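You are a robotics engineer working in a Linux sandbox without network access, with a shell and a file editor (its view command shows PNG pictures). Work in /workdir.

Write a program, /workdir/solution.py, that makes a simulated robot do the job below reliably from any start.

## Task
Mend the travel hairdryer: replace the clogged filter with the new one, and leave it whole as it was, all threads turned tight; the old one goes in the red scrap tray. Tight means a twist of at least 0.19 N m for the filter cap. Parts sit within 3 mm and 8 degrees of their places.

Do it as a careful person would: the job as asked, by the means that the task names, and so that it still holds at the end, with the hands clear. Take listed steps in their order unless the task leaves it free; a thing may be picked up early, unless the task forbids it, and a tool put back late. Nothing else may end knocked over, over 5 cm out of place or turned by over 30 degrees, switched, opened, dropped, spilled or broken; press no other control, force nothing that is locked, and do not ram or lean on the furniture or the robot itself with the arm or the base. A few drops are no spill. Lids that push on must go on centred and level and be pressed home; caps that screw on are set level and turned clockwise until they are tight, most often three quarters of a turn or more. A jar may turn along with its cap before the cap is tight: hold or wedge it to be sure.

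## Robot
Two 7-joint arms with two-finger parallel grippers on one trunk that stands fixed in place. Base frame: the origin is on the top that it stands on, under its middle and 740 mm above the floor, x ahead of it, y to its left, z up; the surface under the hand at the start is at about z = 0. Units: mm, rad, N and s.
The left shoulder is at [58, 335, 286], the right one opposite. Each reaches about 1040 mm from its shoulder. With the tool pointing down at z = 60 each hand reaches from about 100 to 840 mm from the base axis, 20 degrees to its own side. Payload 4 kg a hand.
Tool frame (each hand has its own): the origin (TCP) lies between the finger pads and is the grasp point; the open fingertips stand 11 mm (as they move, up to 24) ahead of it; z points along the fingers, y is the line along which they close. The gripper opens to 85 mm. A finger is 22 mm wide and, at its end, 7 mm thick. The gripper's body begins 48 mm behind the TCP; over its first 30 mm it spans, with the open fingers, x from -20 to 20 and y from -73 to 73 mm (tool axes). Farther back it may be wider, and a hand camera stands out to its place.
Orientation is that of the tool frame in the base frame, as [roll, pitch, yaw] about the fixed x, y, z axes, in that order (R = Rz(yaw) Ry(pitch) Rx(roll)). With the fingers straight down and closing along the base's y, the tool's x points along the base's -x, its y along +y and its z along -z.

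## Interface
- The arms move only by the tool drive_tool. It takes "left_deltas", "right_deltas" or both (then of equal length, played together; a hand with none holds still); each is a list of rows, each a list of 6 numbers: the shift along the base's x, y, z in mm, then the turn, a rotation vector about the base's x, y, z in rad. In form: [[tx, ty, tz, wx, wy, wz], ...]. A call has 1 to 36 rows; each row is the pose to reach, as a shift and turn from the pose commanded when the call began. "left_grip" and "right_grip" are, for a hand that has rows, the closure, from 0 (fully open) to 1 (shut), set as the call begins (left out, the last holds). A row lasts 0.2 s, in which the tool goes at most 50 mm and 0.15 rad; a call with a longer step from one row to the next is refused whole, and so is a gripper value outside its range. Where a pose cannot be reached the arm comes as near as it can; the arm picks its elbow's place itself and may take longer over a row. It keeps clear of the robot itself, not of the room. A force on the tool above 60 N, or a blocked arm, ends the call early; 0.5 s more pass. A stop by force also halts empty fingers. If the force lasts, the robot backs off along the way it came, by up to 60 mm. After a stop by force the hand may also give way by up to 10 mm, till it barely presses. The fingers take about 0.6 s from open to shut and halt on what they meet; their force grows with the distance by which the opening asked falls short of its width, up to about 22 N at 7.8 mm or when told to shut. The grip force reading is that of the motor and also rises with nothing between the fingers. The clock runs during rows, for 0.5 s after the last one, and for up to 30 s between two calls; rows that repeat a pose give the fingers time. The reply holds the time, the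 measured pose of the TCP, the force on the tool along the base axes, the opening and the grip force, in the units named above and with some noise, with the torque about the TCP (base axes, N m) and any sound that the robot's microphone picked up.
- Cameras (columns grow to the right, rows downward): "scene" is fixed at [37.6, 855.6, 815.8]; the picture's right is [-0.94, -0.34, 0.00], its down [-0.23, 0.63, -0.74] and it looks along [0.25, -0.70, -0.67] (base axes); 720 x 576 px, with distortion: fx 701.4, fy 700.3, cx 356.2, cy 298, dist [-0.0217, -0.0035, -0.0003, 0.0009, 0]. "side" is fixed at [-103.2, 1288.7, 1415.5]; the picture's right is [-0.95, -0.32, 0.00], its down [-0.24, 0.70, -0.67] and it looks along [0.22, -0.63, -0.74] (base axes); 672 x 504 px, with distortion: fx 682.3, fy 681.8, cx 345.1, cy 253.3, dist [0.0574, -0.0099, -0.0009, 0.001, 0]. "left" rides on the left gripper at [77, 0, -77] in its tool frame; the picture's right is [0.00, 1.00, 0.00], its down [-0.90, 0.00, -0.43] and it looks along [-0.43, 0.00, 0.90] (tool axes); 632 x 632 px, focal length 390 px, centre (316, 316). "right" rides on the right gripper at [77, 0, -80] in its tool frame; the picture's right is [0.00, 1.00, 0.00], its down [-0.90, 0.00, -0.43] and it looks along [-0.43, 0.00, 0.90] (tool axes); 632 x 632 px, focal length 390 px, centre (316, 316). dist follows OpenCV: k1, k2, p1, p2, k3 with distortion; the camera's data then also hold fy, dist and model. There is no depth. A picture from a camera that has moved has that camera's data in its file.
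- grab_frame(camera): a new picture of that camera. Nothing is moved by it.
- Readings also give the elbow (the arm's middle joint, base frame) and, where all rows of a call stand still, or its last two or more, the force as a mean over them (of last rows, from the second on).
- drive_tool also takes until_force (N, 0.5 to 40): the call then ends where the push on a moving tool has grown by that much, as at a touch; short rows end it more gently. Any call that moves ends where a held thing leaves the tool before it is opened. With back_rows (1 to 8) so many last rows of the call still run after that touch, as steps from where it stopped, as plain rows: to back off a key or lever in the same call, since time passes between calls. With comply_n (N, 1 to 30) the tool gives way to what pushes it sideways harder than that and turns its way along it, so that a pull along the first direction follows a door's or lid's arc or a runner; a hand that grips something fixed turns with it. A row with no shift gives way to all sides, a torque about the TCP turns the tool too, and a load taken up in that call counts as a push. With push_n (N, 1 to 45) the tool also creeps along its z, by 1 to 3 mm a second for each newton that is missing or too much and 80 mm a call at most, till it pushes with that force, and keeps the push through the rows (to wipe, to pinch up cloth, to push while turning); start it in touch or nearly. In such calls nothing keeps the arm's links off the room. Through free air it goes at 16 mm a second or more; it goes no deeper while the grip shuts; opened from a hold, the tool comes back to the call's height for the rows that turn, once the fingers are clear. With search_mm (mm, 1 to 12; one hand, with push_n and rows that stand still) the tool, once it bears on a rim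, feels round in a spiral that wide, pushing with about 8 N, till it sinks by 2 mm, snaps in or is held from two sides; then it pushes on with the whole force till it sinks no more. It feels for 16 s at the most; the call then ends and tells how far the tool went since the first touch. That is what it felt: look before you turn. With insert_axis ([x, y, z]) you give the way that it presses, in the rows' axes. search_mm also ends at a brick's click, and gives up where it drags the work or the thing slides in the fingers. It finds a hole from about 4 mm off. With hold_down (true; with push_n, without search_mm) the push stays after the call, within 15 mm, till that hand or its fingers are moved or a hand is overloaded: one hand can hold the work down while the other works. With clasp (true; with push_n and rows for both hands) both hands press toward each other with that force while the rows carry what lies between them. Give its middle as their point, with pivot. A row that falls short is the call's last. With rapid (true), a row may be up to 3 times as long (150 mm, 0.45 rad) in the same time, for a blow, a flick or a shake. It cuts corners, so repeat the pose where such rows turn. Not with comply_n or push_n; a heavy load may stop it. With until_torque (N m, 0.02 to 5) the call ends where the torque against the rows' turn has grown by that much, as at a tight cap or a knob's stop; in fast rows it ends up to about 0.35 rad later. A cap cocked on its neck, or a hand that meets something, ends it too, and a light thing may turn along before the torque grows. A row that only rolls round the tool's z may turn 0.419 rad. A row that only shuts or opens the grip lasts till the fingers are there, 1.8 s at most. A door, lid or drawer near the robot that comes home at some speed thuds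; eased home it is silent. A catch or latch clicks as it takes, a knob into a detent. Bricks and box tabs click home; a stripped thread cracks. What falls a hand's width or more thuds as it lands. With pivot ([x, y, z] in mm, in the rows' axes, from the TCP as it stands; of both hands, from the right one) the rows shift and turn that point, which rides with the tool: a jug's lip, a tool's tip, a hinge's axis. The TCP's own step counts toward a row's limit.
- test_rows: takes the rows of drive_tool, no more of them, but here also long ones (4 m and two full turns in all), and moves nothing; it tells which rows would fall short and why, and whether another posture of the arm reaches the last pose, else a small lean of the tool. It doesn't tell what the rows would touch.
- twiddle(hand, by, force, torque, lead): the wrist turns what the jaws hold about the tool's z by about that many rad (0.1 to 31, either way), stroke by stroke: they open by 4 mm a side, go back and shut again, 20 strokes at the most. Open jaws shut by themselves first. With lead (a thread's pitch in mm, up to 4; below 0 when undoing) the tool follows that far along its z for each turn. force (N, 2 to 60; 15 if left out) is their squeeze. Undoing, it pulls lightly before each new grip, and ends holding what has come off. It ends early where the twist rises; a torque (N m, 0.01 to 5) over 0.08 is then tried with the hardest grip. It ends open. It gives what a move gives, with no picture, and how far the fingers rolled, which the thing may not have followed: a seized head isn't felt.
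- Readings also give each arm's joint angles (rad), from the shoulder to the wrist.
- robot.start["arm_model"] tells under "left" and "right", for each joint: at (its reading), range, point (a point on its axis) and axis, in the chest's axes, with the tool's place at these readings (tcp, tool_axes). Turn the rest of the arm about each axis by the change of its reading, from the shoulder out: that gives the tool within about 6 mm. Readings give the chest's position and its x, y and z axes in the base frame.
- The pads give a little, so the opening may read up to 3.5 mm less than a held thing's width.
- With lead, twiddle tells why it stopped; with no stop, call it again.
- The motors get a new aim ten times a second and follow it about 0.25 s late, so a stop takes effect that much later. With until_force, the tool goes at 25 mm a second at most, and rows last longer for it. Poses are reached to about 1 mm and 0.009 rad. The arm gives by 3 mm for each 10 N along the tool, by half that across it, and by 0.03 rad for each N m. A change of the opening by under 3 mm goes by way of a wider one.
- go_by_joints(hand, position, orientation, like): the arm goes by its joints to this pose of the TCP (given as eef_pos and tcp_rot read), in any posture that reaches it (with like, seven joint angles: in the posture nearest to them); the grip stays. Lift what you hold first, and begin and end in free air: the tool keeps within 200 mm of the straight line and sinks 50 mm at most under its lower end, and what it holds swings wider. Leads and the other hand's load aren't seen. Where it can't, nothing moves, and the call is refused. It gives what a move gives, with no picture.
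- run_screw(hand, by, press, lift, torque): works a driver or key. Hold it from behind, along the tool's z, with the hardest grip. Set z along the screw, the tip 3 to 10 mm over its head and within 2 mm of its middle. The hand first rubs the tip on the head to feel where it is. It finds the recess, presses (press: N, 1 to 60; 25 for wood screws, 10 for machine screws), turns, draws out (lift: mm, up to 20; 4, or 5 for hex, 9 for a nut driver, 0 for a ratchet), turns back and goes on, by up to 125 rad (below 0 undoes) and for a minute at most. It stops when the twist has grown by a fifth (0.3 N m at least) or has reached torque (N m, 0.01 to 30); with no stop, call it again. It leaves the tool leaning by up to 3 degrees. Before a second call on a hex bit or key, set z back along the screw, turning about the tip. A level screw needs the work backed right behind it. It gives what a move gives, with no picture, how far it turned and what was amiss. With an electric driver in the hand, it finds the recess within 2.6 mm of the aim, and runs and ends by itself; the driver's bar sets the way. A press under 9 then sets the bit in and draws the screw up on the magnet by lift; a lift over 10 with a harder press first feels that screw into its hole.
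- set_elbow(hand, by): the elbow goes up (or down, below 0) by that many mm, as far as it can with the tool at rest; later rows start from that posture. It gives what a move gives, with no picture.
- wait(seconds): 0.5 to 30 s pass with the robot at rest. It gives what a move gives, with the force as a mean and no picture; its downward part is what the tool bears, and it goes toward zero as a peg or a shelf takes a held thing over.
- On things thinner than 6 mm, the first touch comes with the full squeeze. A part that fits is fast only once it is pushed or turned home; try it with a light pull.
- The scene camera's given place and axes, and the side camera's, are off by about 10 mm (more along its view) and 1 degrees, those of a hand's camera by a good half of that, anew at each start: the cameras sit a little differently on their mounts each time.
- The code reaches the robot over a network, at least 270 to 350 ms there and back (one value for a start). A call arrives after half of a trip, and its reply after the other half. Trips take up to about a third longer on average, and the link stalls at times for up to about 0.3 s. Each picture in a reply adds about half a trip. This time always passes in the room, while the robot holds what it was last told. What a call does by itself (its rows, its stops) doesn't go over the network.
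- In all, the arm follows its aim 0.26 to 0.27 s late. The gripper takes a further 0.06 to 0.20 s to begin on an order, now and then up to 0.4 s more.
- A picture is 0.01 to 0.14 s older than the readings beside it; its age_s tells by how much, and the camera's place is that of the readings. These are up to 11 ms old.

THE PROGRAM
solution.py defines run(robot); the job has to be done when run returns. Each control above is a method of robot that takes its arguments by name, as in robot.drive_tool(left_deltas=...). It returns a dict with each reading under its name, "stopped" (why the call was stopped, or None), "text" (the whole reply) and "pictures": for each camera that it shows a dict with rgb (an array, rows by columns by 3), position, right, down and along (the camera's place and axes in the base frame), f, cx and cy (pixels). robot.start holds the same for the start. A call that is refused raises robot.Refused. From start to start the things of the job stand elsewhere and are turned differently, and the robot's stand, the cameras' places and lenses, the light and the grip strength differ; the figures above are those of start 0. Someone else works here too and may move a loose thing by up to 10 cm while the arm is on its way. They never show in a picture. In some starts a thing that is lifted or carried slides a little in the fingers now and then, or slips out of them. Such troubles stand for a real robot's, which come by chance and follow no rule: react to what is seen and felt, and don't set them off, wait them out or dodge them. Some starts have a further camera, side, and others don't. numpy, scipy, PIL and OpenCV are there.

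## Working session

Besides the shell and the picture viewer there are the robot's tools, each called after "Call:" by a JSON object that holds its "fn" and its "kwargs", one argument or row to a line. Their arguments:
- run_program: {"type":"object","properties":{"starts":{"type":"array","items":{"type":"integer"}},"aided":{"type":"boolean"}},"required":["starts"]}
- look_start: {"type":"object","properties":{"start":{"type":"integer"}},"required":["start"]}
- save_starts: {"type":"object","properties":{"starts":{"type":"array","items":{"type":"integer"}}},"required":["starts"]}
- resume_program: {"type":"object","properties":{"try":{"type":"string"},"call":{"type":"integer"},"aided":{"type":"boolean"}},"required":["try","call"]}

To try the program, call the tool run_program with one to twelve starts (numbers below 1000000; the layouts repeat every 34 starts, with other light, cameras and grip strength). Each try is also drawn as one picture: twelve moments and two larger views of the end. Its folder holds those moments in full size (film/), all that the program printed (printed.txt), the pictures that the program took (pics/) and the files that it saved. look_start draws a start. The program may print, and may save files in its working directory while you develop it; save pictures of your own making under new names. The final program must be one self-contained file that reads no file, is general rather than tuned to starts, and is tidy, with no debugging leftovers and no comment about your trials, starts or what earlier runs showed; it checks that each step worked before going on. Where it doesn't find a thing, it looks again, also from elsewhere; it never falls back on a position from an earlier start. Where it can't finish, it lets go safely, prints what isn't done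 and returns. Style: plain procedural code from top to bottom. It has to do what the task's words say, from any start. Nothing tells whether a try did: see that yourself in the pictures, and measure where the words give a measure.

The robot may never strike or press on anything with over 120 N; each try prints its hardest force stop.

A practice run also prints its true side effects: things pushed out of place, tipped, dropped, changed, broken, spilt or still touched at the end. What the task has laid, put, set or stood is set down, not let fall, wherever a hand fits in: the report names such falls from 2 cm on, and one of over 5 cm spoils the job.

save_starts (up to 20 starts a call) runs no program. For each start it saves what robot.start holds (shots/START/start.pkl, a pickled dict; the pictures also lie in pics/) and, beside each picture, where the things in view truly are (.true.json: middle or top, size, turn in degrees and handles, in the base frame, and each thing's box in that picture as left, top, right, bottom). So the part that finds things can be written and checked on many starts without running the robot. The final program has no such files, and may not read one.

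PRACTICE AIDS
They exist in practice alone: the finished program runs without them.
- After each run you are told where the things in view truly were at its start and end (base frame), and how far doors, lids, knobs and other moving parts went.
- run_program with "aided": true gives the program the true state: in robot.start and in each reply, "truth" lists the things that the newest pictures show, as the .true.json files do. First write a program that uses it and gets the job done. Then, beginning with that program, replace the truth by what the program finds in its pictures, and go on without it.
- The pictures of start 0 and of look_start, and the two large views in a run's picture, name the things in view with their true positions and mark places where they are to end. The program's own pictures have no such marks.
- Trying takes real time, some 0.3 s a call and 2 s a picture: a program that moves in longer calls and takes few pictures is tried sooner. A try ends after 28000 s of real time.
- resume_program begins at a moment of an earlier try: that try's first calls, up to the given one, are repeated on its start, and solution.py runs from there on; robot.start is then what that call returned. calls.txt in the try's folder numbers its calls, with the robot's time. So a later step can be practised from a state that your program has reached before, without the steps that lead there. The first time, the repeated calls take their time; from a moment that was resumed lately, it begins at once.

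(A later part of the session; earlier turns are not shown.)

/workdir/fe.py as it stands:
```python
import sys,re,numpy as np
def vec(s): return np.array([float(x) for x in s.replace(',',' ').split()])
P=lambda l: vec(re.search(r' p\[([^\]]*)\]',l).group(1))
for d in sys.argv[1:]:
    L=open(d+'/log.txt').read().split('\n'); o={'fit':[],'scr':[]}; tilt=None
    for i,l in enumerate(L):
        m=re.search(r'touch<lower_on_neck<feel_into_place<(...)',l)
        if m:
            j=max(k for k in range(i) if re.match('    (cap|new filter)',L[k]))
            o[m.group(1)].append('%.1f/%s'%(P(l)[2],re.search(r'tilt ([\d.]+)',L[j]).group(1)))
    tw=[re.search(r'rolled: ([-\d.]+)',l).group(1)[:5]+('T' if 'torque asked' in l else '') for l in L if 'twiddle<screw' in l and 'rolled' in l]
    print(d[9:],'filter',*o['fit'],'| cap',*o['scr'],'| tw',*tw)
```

```bash
cd /workdir && sed -n 420,800p prog.py
```

```text
def clearance(points, walls):
    """Distance of each point from the nearest wall, below zero inside it."""
    nearest = np.full(len(points), 1000.0)
    for a, b, thickness, height in walls:
        span, offset = (b - a)[:2], points[:, :2] - a[:2]
        share = np.clip(offset @ span / max(span @ span, 1e-9), 0, 1)
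        beside = np.linalg.norm(offset - share[:, None] * span, axis=1) - thickness
        above = points[:, 2] - height
        outside = np.hypot(np.maximum(beside, 0), np.maximum(above, 0))
        nearest = np.minimum(nearest, outside + np.minimum(np.maximum(beside, above), 0))
    return nearest


def room_at(body, walls):
    """Least distance of these points of the hand from the walls and the slope ahead."""
    return np.minimum(clearance(body, walls), job.front + body @ [-1, 0, 0.45]).min()


def in_range(hand, p, axes):
    """Whether the arm spans to this pose and the carrying height above it, not from the far side."""
    wrists = [q - WRIST * axes[:, 2] for q in (p, at_height(p, CARRY_Z))]
    return axes[0, 2] > -0.45 and all(255 < np.linalg.norm(w - job.shoulder[hand]) < 715 for w in wrists)


def postures(part, position_for, hands, leans, suits=lambda axes: True):
    """Hands and tool axes with room to work on the part, best first; position_for gives the TCP."""
    points, walls, found = hand_points(2 * part.radius + 18), obstacles(skip=part), []
    for hand in hands:
        outward = bearing(job.shoulder[hand], position_for(frame(0)))
        for lean in leans:
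            for roll in np.radians(np.arange(-135, 136, 15)):
                axes = frame(outward + roll, lean)
                p = position_for(axes)
                room = room_at(p + points @ axes.T, walls)
                if room > 4 and suits(axes) and in_range(hand, p, axes):
                    regrasp = 30 * (hand != job.worker) + 20 * (abs(lean) > 0.01) + 20 * abs(lean)
                    camera_out = apart(p + 100 * axes[:, 0], job.axis) / 30
                    found.append((regrasp + 2 * max(0, 20 - room) + 3 * abs(roll) + camera_out, hand, axes))
    return [(hand, axes) for _, hand, axes in sorted(found, key=lambda option: option[0])]


def free_spots(part):
    """Places on bare table, among the things that stand on it, best first."""
    points, bare = bare_map(400, 10)
    spots, walls = points.reshape(-1, 3), obstacles()
    ends = np.array([end[:2] for wall in walls for end in wall[:2]])
    room = np.minimum(bare.ravel(), clearance(spots, walls))
    among = np.all((spots[:, :2] > ends.min(0)) & (spots[:, :2] < ends.max(0) + 10), axis=1)
    usable = among & (room > part.radius + 12)
    if job.tray:
        usable &= np.linalg.norm(spots - job.tray.middle, axis=1) > 70
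    from_dryer = np.linalg.norm((spots - job.axis)[:, :2], axis=1)
    from_arms = np.min([np.linalg.norm((spots - s)[:, :2], axis=1) for s in job.shoulder.values()], axis=0)
    cost = 0.1 * from_dryer - 0.25 * np.minimum(from_arms, 240) - np.minimum(room, 75)
    return spots[usable][np.argsort(cost[usable])]


# ---------------------------------------------------------------- moving

def measured(hand):
    axes = Rotation.from_euler("xyz", job.reply[hand + "_tcp_rot"]).as_matrix()
    return np.array(job.reply[hand + "_eef_pos"], float), axes


def holds(hand, part):
    return abs(job.reply[hand + "_gripper_width"] - 2 * part.radius) < 5


def rows_to(hand, poses):
    """The poses as rows from the hand's present aim; turns of over half a circle stay continuous."""
    p0, axes0 = job.aim[hand]
    rows, last = [], np.zeros(3)
    for p, axes in poses:
        turn = Rotation.from_matrix(axes @ axes0.T).as_rotvec()
        if np.linalg.norm(turn - last) > np.pi:
            turn *= 1 - 2 * np.pi / np.linalg.norm(turn)
        rows.append(np.r_[p - p0, turn].tolist())
        last = turn
    return {hand + "_deltas": rows}


def drive(hand, poses, opening=None, **options):
    """Play the poses and tell whether the hand arrived; losing what it holds is a setback."""
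    if opening is not None:
        options[hand + "_grip"] = float(np.clip(1 - opening / 85, 0, 1))
    for first in range(0, len(poses), 36):
        batch = poses[first:first + 36]
        job.reply = job.robot.drive_tool(**rows_to(hand, batch), **options)
        (p, axes), (goal, goal_axes) = measured(hand), batch[-1]
        arrived = (not job.reply["stopped"] and np.linalg.norm(p - goal) < 10
                   and Rotation.from_matrix(axes @ goal_axes.T).magnitude() < 0.03)
        job.aim[hand] = batch[-1] if arrived else (p, axes)
        if job.held and not holds(job.held.hand, job.held.part):
            name, job.held = job.held.part.name, None
            raise Setback(f"the {name} has left the fingers")
        if not arrived:
            return False
    return True


def line(start, p, step=40.0):
    """Poses in a straight line from the start pose to p."""
    n = max(1, int(np.ceil(np.linalg.norm(p - start[0]) / step)))
    return [(start[0] + (p - start[0]) * (i + 1) / n, start[1]) for i in range(n)]


def move(hand, p, step=40.0, opening=None):
    if not drive(hand, line(job.aim[hand], p, step), opening):
        raise Setback(f"the {hand} hand did not get to {np.round(p)}")


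def rise(hand, z, opening=None):
    """Go straight up to z, as far as the arm can."""
    p = job.aim[hand][0]
    drive(hand, line(job.aim[hand], at_height(p, max(z, p[2])), 30.0), opening)


def set_opening(hand, opening):
    drive(hand, [job.aim[hand]] * 4, opening)


def route(hand, p, axes):
    """Poses up to the carrying height and on to p, in an arc about the nearest arm base."""
    p0, axes0 = job.aim[hand]
    start = at_height(p0, max(p0[2], min(p[2], CARRY_Z)))
    poses = line(job.aim[hand], start) if start[2] > p0[2] + 2 else []
    own = job.shoulder[hand]
    pivot = min(job.shoulder.values(), key=lambda s: min(apart(s, p0), apart(s, p)))
    (yaw0, lean0), (yaw, lean) = yaw_and_lean(axes0), yaw_and_lean(axes)
    wrist = job.sense[hand] * job.reply[hand + "_joint angles"][6]
    roll0 = wrist + wrap(yaw0 - bearing(own, p0) - wrist)
    a = np.array([bearing(pivot, p0), apart(pivot, p0), start[2], roll0, lean0])
    b = np.array([bearing(pivot, p), apart(pivot, p), p[2], wrap(yaw - bearing(own, p)), lean])
    last = (start, axes0)
    for share in np.linspace(0, 1, 201)[1:]:
        angle, radius, z, roll, tip = a + (b - a) * share
        q = at_height(pivot + radius * unit(angle), z)
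        pose = (q, frame(bearing(own, q) + roll, tip))
        turn = Rotation.from_matrix(pose[1] @ last[1].T).magnitude()
        if share == 1 or turn > 0.11 or np.linalg.norm(q - last[0]) > 36:
            poses.append(pose)
            last = pose
    return poses


def can_reach(hand, poses):
    sparse = poses[::-int(np.ceil(len(poses) / 36))][::-1]
    return "fall short" not in job.robot.test_rows(**rows_to(hand, sparse))["text"]


def perch(hand, azimuth, radius=260.0, z=SURVEY_Z):
    """A pose high over the table, at an azimuth counted toward the arm's own side."""
    shoulder = job.shoulder[hand]
    yaw = np.radians(azimuth) * np.sign(shoulder[1])
    return at_height(shoulder + radius * unit(yaw), z), frame(yaw)


def swing(hand, p, yaw, like):
    """Go by the joints to a pose with the fingers down, and tell whether that was possible."""
    try:
        job.reply = job.robot.go_by_joints(hand=hand, position=p.tolist(), like=np.array(like).tolist(),
                                           orientation=[np.pi, 0.0, float(yaw)])
    except job.robot.Refused:
        return False
    job.aim[hand] = measured(hand)
    return True


def unwind(hand):
    """Bring the arm back into its plain elbow-up posture, high over the table."""
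    rise(hand, LOOK_Z)
    shoulder = job.shoulder[hand]
    yaw = bearing(shoulder, job.aim[hand][0])
    p, axes = perch(hand, np.degrees(yaw) * np.sign(shoulder[1]), 320.0)
    for _ in range(2):
        if swing(hand, p, yaw, [job.sense[hand] * yaw, 0.0, 0.0, 1.55, 0.0, 1.6, 0.0]):
            return
        drive(hand, route(hand, p, axes))


def raise_elbow(hand):
    """Bring the elbow back up if it has swung out to the side."""
    p, axes = job.aim[hand]
    across = unit(bearing(job.shoulder[hand], p - WRIST * axes[:, 2]) + np.pi / 2)
    if abs((job.reply[hand + "_elbow"] - job.shoulder[hand]) @ across) > 100:
        job.reply = job.robot.set_elbow(hand=hand, by=200)


def travel(hand, p, axes, opening=None):
    if not drive(hand, route(hand, p, axes), opening):
        unwind(hand)
        if not drive(hand, route(hand, p, axes), opening):
            raise Setback(f"the {hand} hand did not get to {np.round(p)}")
    raise_elbow(hand)


def use(hand):
    """Get the other arm out of this one's way; beside the dryer, its upper arm leans away from it."""
    other = HANDS[hand == "left"]
    shoulder, sense = job.shoulder[other], job.sense[other]
    beside_work = job.axis is not None and job.axis[1] * shoulder[1] > 0 and other in job.roomy
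    p, axes = perch(other, 90 if beside_work else 0)
    if np.linalg.norm(job.aim[other][0] - p) > 20:
        travel(other, p, axes)
    if beside_work and hand == job.worker:
        toward, yaw = bearing(shoulder, job.axis), bearing(shoulder, p)
        if (job.reply[other + "_elbow"] - shoulder) @ unit(toward) > -40:
            swing(other, p, yaw, [sense * toward, -0.5, 0.6 * sense * (toward - yaw), 1.7, 0.0, 1.6, 0.0])
    job.active = hand


def hover(part, position_for, hands, leans, opening=None, suits=lambda axes: True):
    """Bring a hand over its work in a posture that can go straight down; return it, or None."""
    options = postures(part, position_for, hands, leans, suits)[:16]
    for unwound in (False, True):
        if options and unwound:
            unwind(options[0][0])
        for hand, axes in options:
            use(hand)
            p = position_for(axes)
            above = at_height(p, CARRY_Z)
            if (can_reach(hand, route(hand, above, axes) + line((above, axes), p))
                    and drive(hand, route(hand, above, axes), opening)):
                raise_elbow(hand)
                return hand
    return None


def home_in(hand, p):
    """Come down on p in short steps, steering out the arm's own error on the way."""
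    for height in (7.0, 4.5, 2.5, 1.2, 0.5, 0.0):
        error = p - measured(hand)[0]
        if height < 3 and np.linalg.norm(error[:2]) < 0.35:
            break
        move(hand, at_height(job.aim[hand][0] + 0.8 * error, p[2] + height))


def touch(hand, z, step=2.0):
    """Sink gently toward z and tell whether something was met on the way."""
    drive(hand, line(job.aim[hand], at_height(job.aim[hand][0], z), step), until_force=4)
    return bool(job.reply["stopped"])


def twiddle(hand, **options):
    """Turn the cap until the robot tells a reason to stop, and return that reason."""
    for _ in range(4):
        job.reply = job.robot.twiddle(hand=hand, force=25, **options)
        job.aim[hand] = measured(hand)
        if job.reply["stopped"]:
            break
    return str(job.reply["stopped"])


# ---------------------------------------------------------------- looking for things

def look_around(hand=None):
    """Yield ever more pictures: from over the hand's place, then from perches of both arms."""
    shots = []
    if hand:
        use(hand)
        rise(hand, LOOK_Z, None if job.held else 85)
        p = job.aim[hand][0]
        for turn in (-0.7, 0.7):
            shots.append(look(hand))
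            drive(hand, route(hand, at_height(p, AIM_Z), frame(bearing(job.shoulder[hand], p) + turn)))
        shots.append(look(hand))
        yield shots
    for radius, z in ((260.0, SURVEY_Z), (200.0, 340.0), (400.0, SURVEY_Z)):
        for side in sorted(HANDS, key=lambda side: side not in job.roomy):
            use(side)
            for azimuth in (-45, 0, 45, 90) if side in job.roomy else (-45, 0):
                arrived = drive(side, route(side, *perch(side, azimuth, radius, z)))
                shots.append(look(side))
                if not arrived:
                    unwind(side)
            yield shots


def on_dryer(top):
    return top[2] > NECK_Z


def seen_on_dryer(part):
    """Look at the dryer; return the sighting of the part unless what belongs under it shows better."""
    use(job.worker)
    travel(job.worker, at_height(job.axis, CARRY_Z), frame(job.yaw), 85)
    shot, under = look(job.worker), NEW if part is CAP else WELL
    seen = measure(shot, part, at_height(job.axis, part.seat + part.height + 5), reach=16, rise=10)
    beneath = measure(shot, under, at_height(job.axis, under.seat + under.height), reach=5, rise=1)
    return seen if shows(seen, part) and seen.score > 0.85 * beneath.score else None


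def search(part):
    """Find a part that is not where it was; return its highest point and its upward axis."""
    for batch, shots in enumerate(look_around(job.active)):
        for face in (part, UNDERSIDE.get(part.name)):
            group = face and find_round(shots, face, face.height)
            if group:
                return at_height(np.mean([seen.level for seen in group], axis=0), part.height), UP
        lying = find_lying(shots, part)
        if lying:
            middle, axis = lying
            return middle + part.radius * UP, axis if axis @ job.up[part.name] >= 0 else -axis
        seen = batch == 0 and seen_on_dryer(part)
        if seen:
            return seen.top, UP
    job.vacant = []
    raise Setback(f"the {part.name} is not to be seen")


def locate(part):
    if part.name not in job.place:
        job.place[part.name], job.up[part.name] = search(part)
    return job.place[part.name]


def search_tray():
    for shots in look_around(job.active):
        tray = find_tray(shots, tolerance=25)
        if tray:
            return tray
    raise Setback("the tray is not to be seen")


def calibrate_on(hand, part, top, yaw):
    """Calibrate a hand's camera by looking at a part from several sides; return the part's top."""
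    close = []
    for turn, z in ((0.0, 280.0), (-1.3, 215.0), (1.3, 215.0), (0.3, 192.0)):
        drive(hand, route(hand, at_height(top, z), frame(yaw + turn)), 85)
        seen = measure(look(hand), part, top, reach=25, rise=14)
        if shows(seen, part):
            close.append(seen)
        elif not close:
            break
    if len(close) < 3:
        raise Setback(f"the {part.name} does not show from close by")
    job.sightings.append(close)
    job.calibrated.add(hand)
    return calibrate()[-1]


def confirm(hand, part, close):
    """Look at a part where it was last known to stand and return the middle of its top face."""
    guess, shot = job.place.pop(part.name), look(hand)
    seen = measure(shot, part, guess, reach=12 if close else 20, rise=6 if close else 12)
    face = UNDERSIDE.get(part.name)
    if close and face and not on_dryer(guess):
        under = measure(shot, face, at_height(guess, face.height), reach=18, rise=6)
        if shows(under, face) and under.score > face.lead * seen.score and under.top[2] < face.height + 12:
            job.place[part.name], job.up[part.name] = at_height(under.level, part.height), -UP
            raise Setback(f"the {part.name} stands on its head")
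    if not shows(seen, part):
        job.vacant.append(guess)
        raise Setback(f"the {part.name} is not where it was")
    top = job.place[part.name] = seen.top if seen.top[2] > part.height + 12 else seen.level
    if apart(top, guess) > 10:
        raise Setback(f"the {part.name} has moved")
    return top


# ---------------------------------------------------------------- handling parts

def take(hand, part, top, up, grasp):
    """Go down around the part, shut the fingers and lift it; a cap on the dryer is unscrewed."""
    axes, place = job.aim[hand][1], job.place[part.name]
    home_in(hand, at_height(grasp, place[2] + 25))
    touch(hand, grasp[2], step=4.0)
    if measured(hand)[0][2] > grasp[2] + 4:
        if not on_dryer(place):
            del job.place[part.name]
        raise Setback(f"the fingers did not get down around the {part.name}")
    if part is CAP and on_dryer(place):
        if "come off" not in twiddle(hand, by=-16, lead=-3):
            raise Setback("the cap has not come off")
    else:
        set_opening(hand, 0)
    del job.place[part.name]
    if not holds(hand, part):
        job.vacant.append(place)
        raise Setback(f"the fingers missed the {part.name}")
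    job.held = SimpleNamespace(part=part, hand=hand, top=axes.T @ (top - grasp), up=axes.T @ up)
```

```bash
cd /workdir && sed -n 800,1141p prog.py
```

```text
    job.held = SimpleNamespace(part=part, hand=hand, top=axes.T @ (top - grasp), up=axes.T @ up)
    job.vacant = []
    move(hand, job.aim[hand][0] + 25 * UP, step=5.0)
    rise(hand, CARRY_Z)


def out_of_reach(part):
    """The setback of a part that no hand gets at; it is looked for again, in case that was not it."""
    job.vacant.append(job.place.pop(part.name))
    return Setback(f"no hand gets at the {part.name}")


def laying_lean(up):
    """For a part held with this upward axis, the lean that sets it down as upright as can be."""
    upright = np.arctan2(-up[0], -up[2])
    for quarters, leeway in ((0, 0.6), (1, 0.25), (2, np.pi)):
        lean = upright - np.sign(upright) * quarters * np.pi / 2
        if abs(np.clip(lean, *STEEPEST) - lean) < leeway:
            return np.clip(lean, *STEEPEST)


def turn_over(part):
    """Give a tumbled part a quarter turn toward upright, or at least bring it into the open."""
    up, opening = job.up[part.name], 2 * part.radius + 22
    middle = job.place[part.name] - (part.height / 2 if up[2] else part.radius) * UP

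    def position_for(axes):
        p, fingertips = middle - 8 * axes[:, 2], 11 * abs(axes[2, 0]) - 22.5 * axes[2, 2]
        return at_height(p, max(p[2], fingertips + TRAY_FLOOR + 2))

    def across(axes):
        return abs(axes[:, 1] @ up) < 0.14

    def gains(axes):
        return across(axes) and (frame(0, laying_lean(axes.T @ up)) @ axes.T @ up)[2] > up[2] + 0.6

    hand = hover(part, position_for, HANDS, [*LEANS, STEEPEST[0]], opening, gains)
    if not hand:
        hand = hover(part, position_for, HANDS, LEANS, opening, across)
        job.blocked.append(middle)
    if not hand:
        raise out_of_reach(part)
    grasp = position_for(job.aim[hand][1])
    move(hand, grasp + 60 * UP)
    take(hand, part, middle + part.height / 2 * up, up, grasp)
    set_aside()
    if job.reply[hand + "_joint angles"][5] < 0:
        unwind(hand)


def pick_up(part):
    """Take the part from above, unless it is in a hand already, and return that hand."""
    if job.held:
        return job.held.hand
    top, opening = locate(part), 2 * part.radius + 18
    if job.up[part.name][2] < 1:
        turn_over(part)
        raise Setback(f"the {part.name} had tumbled")

    def position_for(axes):
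        return top - part.pinch * UP - axes @ PINCH

    if on_dryer(top):
        hand = job.worker
        use(hand)
        travel(hand, at_height(top, CARRY_Z), frame(job.yaw), opening)
    else:
        hand = hover(part, position_for, HANDS, LEANS, opening)
        if not hand:
            raise out_of_reach(part)
        if hand not in job.calibrated:
            outward = bearing(job.shoulder[hand], top)
            job.place[part.name] = calibrate_on(hand, part, job.place.pop(part.name), outward)
            return pick_up(part)
    axes = job.aim[hand][1]
    top = confirm(hand, part, close=False)
    move(hand, position_for(axes) + 40 * UP)
    top = confirm(hand, part, close=True)
    take(hand, part, top, UP, position_for(axes))
    return hand


def resting_on(spot):
    """For given tool axes, where the TCP is when the held part touches down on the spot."""
    held, part = job.held, job.held.part

    def position_for(axes):
        up = axes @ held.up
        underside = spot + (part.radius * np.hypot(up[0], up[1]) + part.height * max(0, -up[2])) * UP
        return underside + part.height * up - axes @ held.top

    return position_for


def release(spot):
    """Let go of the part on the spot; one that does not stand upright has to be looked for again."""
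    hand, part = job.held.hand, job.held.part
    job.up[part.name], job.held = job.aim[hand][1] @ job.held.up, None
    if job.up[part.name][2] > 0.8:
        job.place[part.name], job.up[part.name] = spot + part.height * UP, UP
    set_opening(hand, 2 * part.radius + 14)
    move(hand, job.aim[hand][0] + 40 * UP, step=15.0)
    rise(hand, CARRY_Z)


def set_down(spot):
    """Lower the held part on the spot and let go only once it bears on it."""
    hand, part = job.held.hand, job.held.part
    p = resting_on(spot)(job.aim[hand][1])
    move(hand, p + 36 * UP)
    if not touch(hand, p[2] - 12) or measured(hand)[0][2] > p[2] + part.pinch + 8:
        if spot[2] < TRAY_FLOOR:
            job.blocked.append(spot)
        raise Setback(f"the {part.name} did not come to rest where it should")
    release(spot)


def set_aside():
    """Stand the held part on a free spot from which the working hand can take it straight."""
    hand, part = job.held.hand, job.held.part
    lean, tried = laying_lean(job.held.up), []
    for spot in free_spots(part):
        pinch = spot + (part.height - part.pinch) * UP
        if (any(apart(spot, other) < 40 for other in tried)
                or not postures(part, lambda axes: pinch - axes @ PINCH, [job.worker], [0.0])
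                or not postures(part, resting_on(spot), [hand], [lean])):
            continue
        if hover(part, resting_on(spot), [hand], [lean]):
            return set_down(spot)
        tried.append(spot)
        if len(tried) == 4:
            break
    raise Setback(f"there is no free spot for the {part.name}")


def top_in_hand(shot):
    """Where the held part's top face is from the TCP; one that sits askew is put down again."""
    hand, part = job.held.hand, job.held.part
    p, axes = measured(hand)
    due = p + axes @ job.held.top
    seen = measure(shot, part, due - 5 * UP, reach=12, rise=10)
    if not shows(seen, part) or seen.tilt > 0.06 or apart(seen.top, due) > 6:
        set_aside()
        raise Setback(f"the {part.name} has shifted in the fingers")
    return seen.top - p


def bring_over_neck(part, target):
    """Hold the part level just over the dryer, whose axis is taken from the target seen in it."""
    hand = pick_up(part)
    if hand != job.worker or job.held.up[2] > -0.998:
        set_aside()
        raise Setback(f"the {part.name} has to be taken again from straight above")
    travel(hand, at_height(job.axis - 15 * unit(job.yaw), AIM_Z), frame(job.yaw))
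    shot = look(hand)
    offset = top_in_hand(shot)
    seen = measure(shot, target, at_height(job.axis, target.seat + target.height), reach=12, rise=2)
    if not shows(seen, target):
        set_aside()
        raise Setback(f"the {target.name} does not show in the dryer")
    # The filter has some play in the well, so it tells less about the axis than the well did.
    job.axis = job.axis + (1.0 if target is WELL else 0.35) * (seen.level - job.axis)
    move(hand, at_height(job.axis, 166 + part.height) - offset)
    return top_in_hand(look(hand))


def lower_on_neck(part, offset, nudge=0.0):
    """Lower the held part on the dryer's axis until it touches; return the height of its underside."""
    hand = job.worker
    home_in(hand, at_height(job.axis + nudge, NECK_Z + 2 + part.height) - offset)
    if not touch(hand, part.seat - 6 + part.height - offset[2], step=1.5):
        raise Setback(f"the {part.name} met nothing in the dryer")
    return measured(hand)[0][2] + offset[2] - part.height


def feel_into_place(part, offset):
    """Lower the held part, trying round about while it lands on the rim; tell whether it got past."""
    nudges = [radius * unit(job.yaw + np.radians(angle + stagger))
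              for radius, stagger in ((1.2, 0), (2.1, 30), (2.6, 0)) for angle in (0, 180, 60, 240, 120, 300)]
    for nudge in [0.0, 0.0, *nudges]:
        if lower_on_neck(part, offset, nudge) < NECK_Z - 3.5:
            return True
        move(job.worker, job.aim[job.worker][0] + 10 * UP)
        offset = top_in_hand(look(job.worker))
    return False


def check_seated(part):
    """Make sure that the part sits level at its full depth in the dryer."""
    seen = seen_on_dryer(part)
    if not seen:
        del job.place[part.name]
        raise Setback(f"the {part.name} is not on the dryer")
    job.place[part.name] = seen.top
    if abs(seen.top[2] - part.seat - part.height) > 2.2 or seen.tilt > 0.07:
        raise Setback(f"the {part.name} does not sit right")


# ---------------------------------------------------------------- the steps

def find_things():
    """Find dryer, new filter and tray, choose the working hand and calibrate the cameras."""
    job.place, job.up = {}, {part.name: UP for part in (CAP, NEW, OLD)}
    job.vacant, job.first_places = [], []
    job.mount = {hand: np.zeros(6) for hand in HANDS}
    for shots in look_around():
        cap, new = find_round(shots, CAP, CAP.seat + CAP.height), find_round(shots, NEW, NEW.height)
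        if cap and new and find_tray(shots, tolerance=30):
            break
    else:
        raise Setback("the dryer, the new filter or the tray is not to be seen")
    job.survey, job.sightings, job.calibrated = shots, [cap, new], set()
    job.axis = calibrate()[0]
    job.handle = handle_yaw([seen.shot for seen in cap])
    hands = [hand for hand in HANDS if in_range(hand, job.axis, frame(0))]
    if not hands:
        raise Setback("the dryer is out of reach")
    job.worker = max(hands, key=lambda hand: apart(job.shoulder[hand], job.axis))
    outward, over = bearing(job.shoulder[job.worker], job.axis), at_height(job.axis, CARRY_Z)

    def crowding(yaw):
        points = np.vstack([over + hand_points(85) @ frame(yaw + turn).T for turn in (-1.3, 0, 1.3)])
        return np.maximum(0, 25 - clearance(points, obstacles())).sum() + abs(yaw - outward)

    job.yaw = min(outward + np.linspace(-0.9, 0.9, 7), key=crowding)
    use(job.worker)
    job.axis = job.place[CAP.name] = calibrate_on(job.worker, CAP, job.axis, job.yaw)
    if apart(job.axis, cap[0].level) < 20:
        cap += job.sightings.pop()
    job.place[NEW.name] = calibrate()[1]
    job.tray = find_tray(shots, tolerance=35)
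    job.front, job.first_places = front_edge(), [job.axis, job.place[NEW.name]]


def take_cap_off():
    hand = pick_up(CAP)
    p, axes = job.aim[hand]
    drive(hand, route(hand, p, frame(bearing(job.shoulder[hand], p), yaw_and_lean(axes)[1])))
    set_aside()
    job.place[OLD.name] = at_height(job.axis, OLD.seat + OLD.height)


def in_tray(p):
    offset, yaw = p - job.tray.middle, job.tray.yaw
    return abs(offset @ unit(yaw)) < 45 and abs(offset @ unit(yaw + np.pi / 2)) < 35


def scrap_old_filter():
    tray = job.tray = job.tray or search_tray()
    # A filter that has fallen onto the tray is stood in its middle, unless the hand cannot get at it.
    if job.attempt > 5 and not job.held and in_tray(locate(OLD)):
        return
    hand = pick_up(OLD)
    if not hover(OLD, resting_on(tray.middle), [hand], LEANS):
        raise Setback("the hand does not get into the tray")
    move(hand, resting_on(tray.middle)(job.aim[hand][1]) + 110 * UP)
    # The held filter may hide the tray, so its place counts as unknown until it is seen afterwards.
    job.tray, in_view = None, find_tray([look(hand)], tolerance=15)
    if in_view and apart(in_view.middle, tray.middle) > 10:
        raise Setback("the tray has moved")
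    set_down(tray.middle)
    shot = look(hand)
    job.place.pop(OLD.name, None)
    seen = measure(shot, OLD, tray.middle + OLD.height * UP, reach=35, rise=4)
    if shows(seen, OLD):
        job.place[OLD.name], job.up[OLD.name] = seen.level, UP
    job.tray = find_tray([shot], tolerance=15) or search_tray()
    if not in_tray(locate(OLD)):
        raise Setback("the clogged filter is not in the tray")


def fit_new_filter():
    if not feel_into_place(NEW, bring_over_neck(NEW, WELL)):
        raise Setback("the new filter does not go in")
    release(at_height(job.axis, NEW.seat))
    check_seated(NEW)


def screw_cap_on():
    offset = bring_over_neck(CAP, NEW)
    if offset[2] < CAP.pinch - PINCH[2] - 7:
        set_aside()
        raise Setback("the cap has slid down in the fingers")
    # A cap that stays on the rim still finds the thread as it is turned.
    if not feel_into_place(CAP, offset) and lower_on_neck(CAP, offset) > NECK_Z + 3:
        raise Setback("the cap does not get down on the neck")
    job.held, job.place[CAP.name] = None, at_height(job.axis, CAP.seat + CAP.height)
    reason = twiddle(job.worker, by=18, lead=3, torque=TIGHT)
    set_opening(job.worker, 85)
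    rise(job.worker, CARRY_Z)
    check_seated(CAP)
    if "torque asked for" not in reason:
        raise Setback("the cap has not become tight")


def insist(step, tries):
    """Run a step until it has worked, lifting the hand clear after each setback."""
    for attempt in range(tries):
        job.attempt = attempt
        try:
            if attempt:
                if not job.held:
                    set_opening(job.active, job.reply[job.active + "_gripper_width"] + 12)
                rise(job.active, CARRY_Z)
            step()
            return True
        except (Setback, job.robot.Refused) as why:
            print("Setback:", why)
    return False


def clear_away():
    if job.held:
        set_aside()
    for hand in HANDS:
        rise(hand, LOOK_Z, 85)


def run(robot):
    start = robot.start
    chest, chest_axes = np.array(start["chest position"]), np.array(start["chest axes"]).T
    job.robot, job.reply, job.shoulder, job.sense = robot, start, {}, {}
    for hand in HANDS:
        points = np.array(start["arm_model"][hand]["point"]) @ chest_axes.T + chest
        job.shoulder[hand] = at_height(points[0], points[1][2])
        job.sense[hand] = np.sign(start["arm_model"][hand]["axis"][0][2])
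    job.aim = {hand: measured(hand) for hand in HANDS}
    # A wall may stand beside an arm, so only a hand that is already out there swings out to its side.
    job.roomy = [hand for hand in HANDS if job.aim[hand][0][1] / job.shoulder[hand][1] > 1]
    job.active, job.axis, job.tray, job.held, job.blocked = HANDS[0], None, None, None, []

    steps = [("find the dryer, the new filter and the tray", find_things, 2),
             ("take the cap off", take_cap_off, 12),
             ("put the clogged filter in the tray", scrap_old_filter, 12),
             ("fit the new filter", fit_new_filter, 14),
             ("screw the cap on tight", screw_cap_on, 14)]
    while steps and insist(*steps[0][1:]):
        print("Done:", steps.pop(0)[0])
    for what, _, _ in steps:
        print("Not done:", what)
    if not insist(clear_away, 3):
        print("Not done: get the hands free and clear")
```

```bash
cd /workdir && python3 fe.py runs/033_start34* 2>&1 | cut -c1-260 | head -60; python3 st.py runs/033_start34* 2>&1 | cut -c1-260 | head -40
```

```text
start3400 filter 168.2/0.5 | cap 163.4/1.8 158.2/0.2 | tw 9.215T
start3401 filter 167.5/0.5 | cap 169.8/0.1 165.0/0.0 | tw 9.39T
start3402 filter 167.5/0.6 | cap 165.5/0.6 | tw 9.46T
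start3403 filter 168.3/0.2 | cap 170.8/0.3 166.1/0.4 | tw 9.233T
start3404 filter 167.0/0.0 | cap 164.9/0.7 | tw 9.215T
start3405 filter 167.4/1.0 | cap 165.7/0.2 | tw 9.233T
start3406 filter 167.2/0.7 | cap 171.4/0.3 166.0/0.3 | tw 9.233T
start3407 filter 167.5/0.1 | cap 165.7/0.8 | tw 9.215T
start3408 filter 167.3/0.8 | cap 171.0/0.6 171.0/0.1 170.4/0.0 170.9/0.5 170.9/0.3 171.0/0.4 171.1/0.1 171.2/0.3 171.0/0.3 171.2/0.5 171.2/0.6 171.1/0.6 171.1/0.5 166.2/0.5 | tw 9.215T
start3409 filter 168.9/0.4 | cap 164.5/0.3 | tw 9.39T
start3410 filter 168.2/0.2 | cap 165.0/0.1 | tw 9.215T
start3411 filter 167.9/0.4 | cap 165.1/0.0 | tw 9.215T
033_start3400 ev [1.17] ins 0 tw -10.8 9.215T slide [4.2, 6.2] fin 166.6 0.1 tests 0 oor 0 unw 2  cap [355. 104.]->[314.  50.] 67
033_start3401 ev [1.32] ins 0 tw -10.8 9.39T slide [] fin 166.5 0.3 tests 0 oor 1 unw 1 
033_start3402 ev [0.53] ins 0 tw -12.4 9.46T slide [] fin 166.7 0.3 tests 0 oor 0 unw 0 
033_start3403 ev [0.97] ins 0 tw -12.2 9.233T slide [] fin 166.6 0.6 tests 0 oor 0 unw 0 
033_start3404 ev [1.43] ins 0 tw -10.8 9.215T slide [] fin 166.7 0.0 tests 0 oor 0 unw 0  cap [274. 112.]->[328. 107.] 55
033_start3405 ev [0.81] ins 0 tw -12.2 9.233T slide [] fin 166.9 0.4 tests 0 oor 0 unw 0 
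033_start3406 ev [1.02] ins 0 tw -12.2 9.233T slide [] fin 166.8 0.6 tests 0 oor 0 unw 0 
033_start3407 ev [1.26] ins 0 tw -10.8 9.215T slide [] fin 166.7 0.7 tests 0 oor 0 unw 0 
033_start3408 ev [1.42] ins 0 tw -10.9 9.215T slide [] fin 166.4 0.3 tests 0 oor 0 unw 0 
033_start3409 ev [1.48] ins 0 tw -10.8 9.39T slide [] fin 166.7 0.7 tests 0 oor 0 unw 0  new filter [353.  92.]->[435.  58.] 88
033_start3410 ev [1.61] ins 0 tw -10.8 9.215T slide [] fin 166.4 1.0 tests 0 oor 0 unw 1 
033_start3411 ev [0.58] ins 0 tw -10.9 9.215T slide [] fin 166.4 0.3 tests 0 oor 0 unw 0 
```

```bash
cd /workdir && cat devtail.py; ls runs/033_start3408; cat runs/033_start3408/printed.txt | head -30; cat fe.py; cat runlib.py | head -60
```

```text
# ---- development logging (not part of the final program)
_run, _measure, _calibrate = run, measure, calibrate
np.set_printoptions(precision=1, suppress=True, linewidth=200)
import sys as _sys
_print = print
def print(*a):
    with open('log.txt', 'a') as f: _print(*a, file=f)
    if str(a[0]).startswith(('Setback', 'Not done')): _print(*a)
def _who():
    f = _sys._getframe(2); names = []
    while f and len(names) < 4:
        if f.f_code.co_name not in ('drive', 'move', '<genexpr>', '<listcomp>'): names.append(f.f_code.co_name)
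        f = f.f_back
    return '<'.join(names)
class _Logged:
    def __init__(s, r): s.r, s.start, s.Refused, s.n = r, r.start, r.Refused, 0
    def __getattr__(s, name):
        def call(**kw):
            s.n += 1
            r = getattr(s.r, name)(**kw)
            h = kw.get('hand') or kw.get('camera') or ('left' if 'left_deltas' in kw else 'right')
            if name == 'grab_frame':
                print(f"#{s.n} look {h} {_who()}")
                if r.get('truth'): print('    TRUTH', [(t['name'], t['centre'], t['yaw'], t['tilt']) for t in r['truth'] if 'filter' in t['name']])
            elif name == 'test_rows':
                if 'fall short' in r['text']: print(f"#{s.n} test", r['text'][r['text'].find('('):][:110])
            else:
                extra = [l[:170] for l in r['text'].split('\n') if not l.startswith(('left_', 'right_', 'chest', 't:', 'truth', 'stopped')) and 'allow a turn' not in l]
                print(f"#{s.n} {r['t']:.0f}s {name[:5]} {_who()} {h[0]} p{r[h+'_eef_pos']} r{np.round(r[h+'_tcp_rot'][1:],2).tolist()} w{r[h+'_gripper_width']} q{np.round(r[h+'_joint angles'],1).tolist()}", (r['stopped'] or '')[:90], extra or '')
            return r
        return call
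def measure(shot, part, guess, reach, rise):
    s = _measure(shot, part, guess, reach, rise)
    if rise and rise != 15: print(f"    {part.name}: level{s.level} top{s.top} score {s.score:.2f} tilt {np.degrees(s.tilt):.1f} tone {s.tone:.2f} contrast {s.contrast:.2f}")
    return s
def calibrate():
    p = _calibrate(); print("    calib", p.tolist() and np.round(p,1).tolist(), {h: np.r_[m[:3], np.degrees(m[3:])] for h, m in job.mount.items()}); return p
def run(robot):
    _run(_Logged(robot)); print('yaw', getattr(job, 'yaw', None), 'handle', getattr(job, 'handle', None), 'tray', job.tray)
_find_lying, _find_round = find_lying, find_round
def find_lying(shots, part):
    r = _find_lying(shots, part); print('    lying', r); return r
def find_round(shots, part, z):
    r = _find_round(shots, part, z); print('    round', part.name, z, [(s.level, round(s.score, 2)) for s in r]); return r
calls.txt
film
film.png
log.txt
pics
printed.txt
solution.py
import sys,re,numpy as np
def vec(s): return np.array([float(x) for x in s.replace(',',' ').split()])
P=lambda l: vec(re.search(r' p\[([^\]]*)\]',l).group(1))
for d in sys.argv[1:]:
    L=open(d+'/log.txt').read().split('\n'); o={'fit':[],'scr':[]}; tilt=None
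    for i,l in enumerate(L):
        m=re.search(r'touch<lower_on_neck<feel_into_place<(...)',l)
        if m:
            j=max(k for k in range(i) if re.match('    (cap|new filter)',L[k]))
            o[m.group(1)].append('%.1f/%s'%(P(l)[2],re.search(r'tilt ([\d.]+)',L[j]).group(1)))
    tw=[re.search(r'rolled: ([-\d.]+)',l).group(1)[:5]+('T' if 'torque asked' in l else '') for l in L if 'twiddle<screw' in l and 'rolled' in l]
    print(d[9:],'filter',*o['fit'],'| cap',*o['scr'],'| tw',*tw)
import glob,re,json,numpy as np,cv2
from types import SimpleNamespace
def vec(s): return np.array([float(x) for x in s.replace(',',' ').split()])
def load_shot(png):
    j=json.load(open(png[:-4]+'.json')); rgb=cv2.imread(png)[...,::-1].copy()
    hand=png[:-4].split('_')[-1]
    return SimpleNamespace(hand=hand,rgb=rgb,eye=np.array(j['position'],float),f=j['f'],axes=np.column_stack([j['right'],j['down'],j['along']]),
        lens=np.array([[j['f'],0,j['cx']],[0,j['f'],j['cy']],[0,0,1]]),tone=np.median(rgb[:370:4,::4]),png=png)
def looks(d):
    """each look of a try: call, who, png, mounts, measure lines"""
    pics=[p for p in sorted(glob.glob(d+'/pics/*.png')) if not p.split('/')[-1].startswith('000')]
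    mount={'left':np.zeros(6),'right':np.zeros(6)}; out=[]; dropped=False
    for l in open(d+'/log.txt'):
        if l.startswith('DROP'): dropped=True
        m=re.match(r'#(\d+) look (\w+) (.*)',l)
        if m:
            if len(out)>=len(pics): break
            out.append(SimpleNamespace(call=int(m.group(1)),who=m.group(3),png=pics[len(out)],mount=mount,meas=[],dropped=dropped,truth=None))
        if l.startswith('    TRUTH'): out[-1].truth={t[0]:t[1:] for t in eval(l[10:])}
        if l.startswith('    calib'):
            a=[vec(x) for x in re.findall(r'array\(\[([^\]]*)\]',l)]
            mount={h:np.r_[v[:3],np.radians(v[3:])] for h,v in zip(('left','right'),a)}
        m=re.match(r'    ([a-z ]+): level\[([^\]]*)\] top\[([^\]]*)\] score ([\d.-]+)',l)
        if m: out[-1].meas.append((m.group(1),vec(m.group(2)),vec(m.group(3)),float(m.group(4))))
    return out
```

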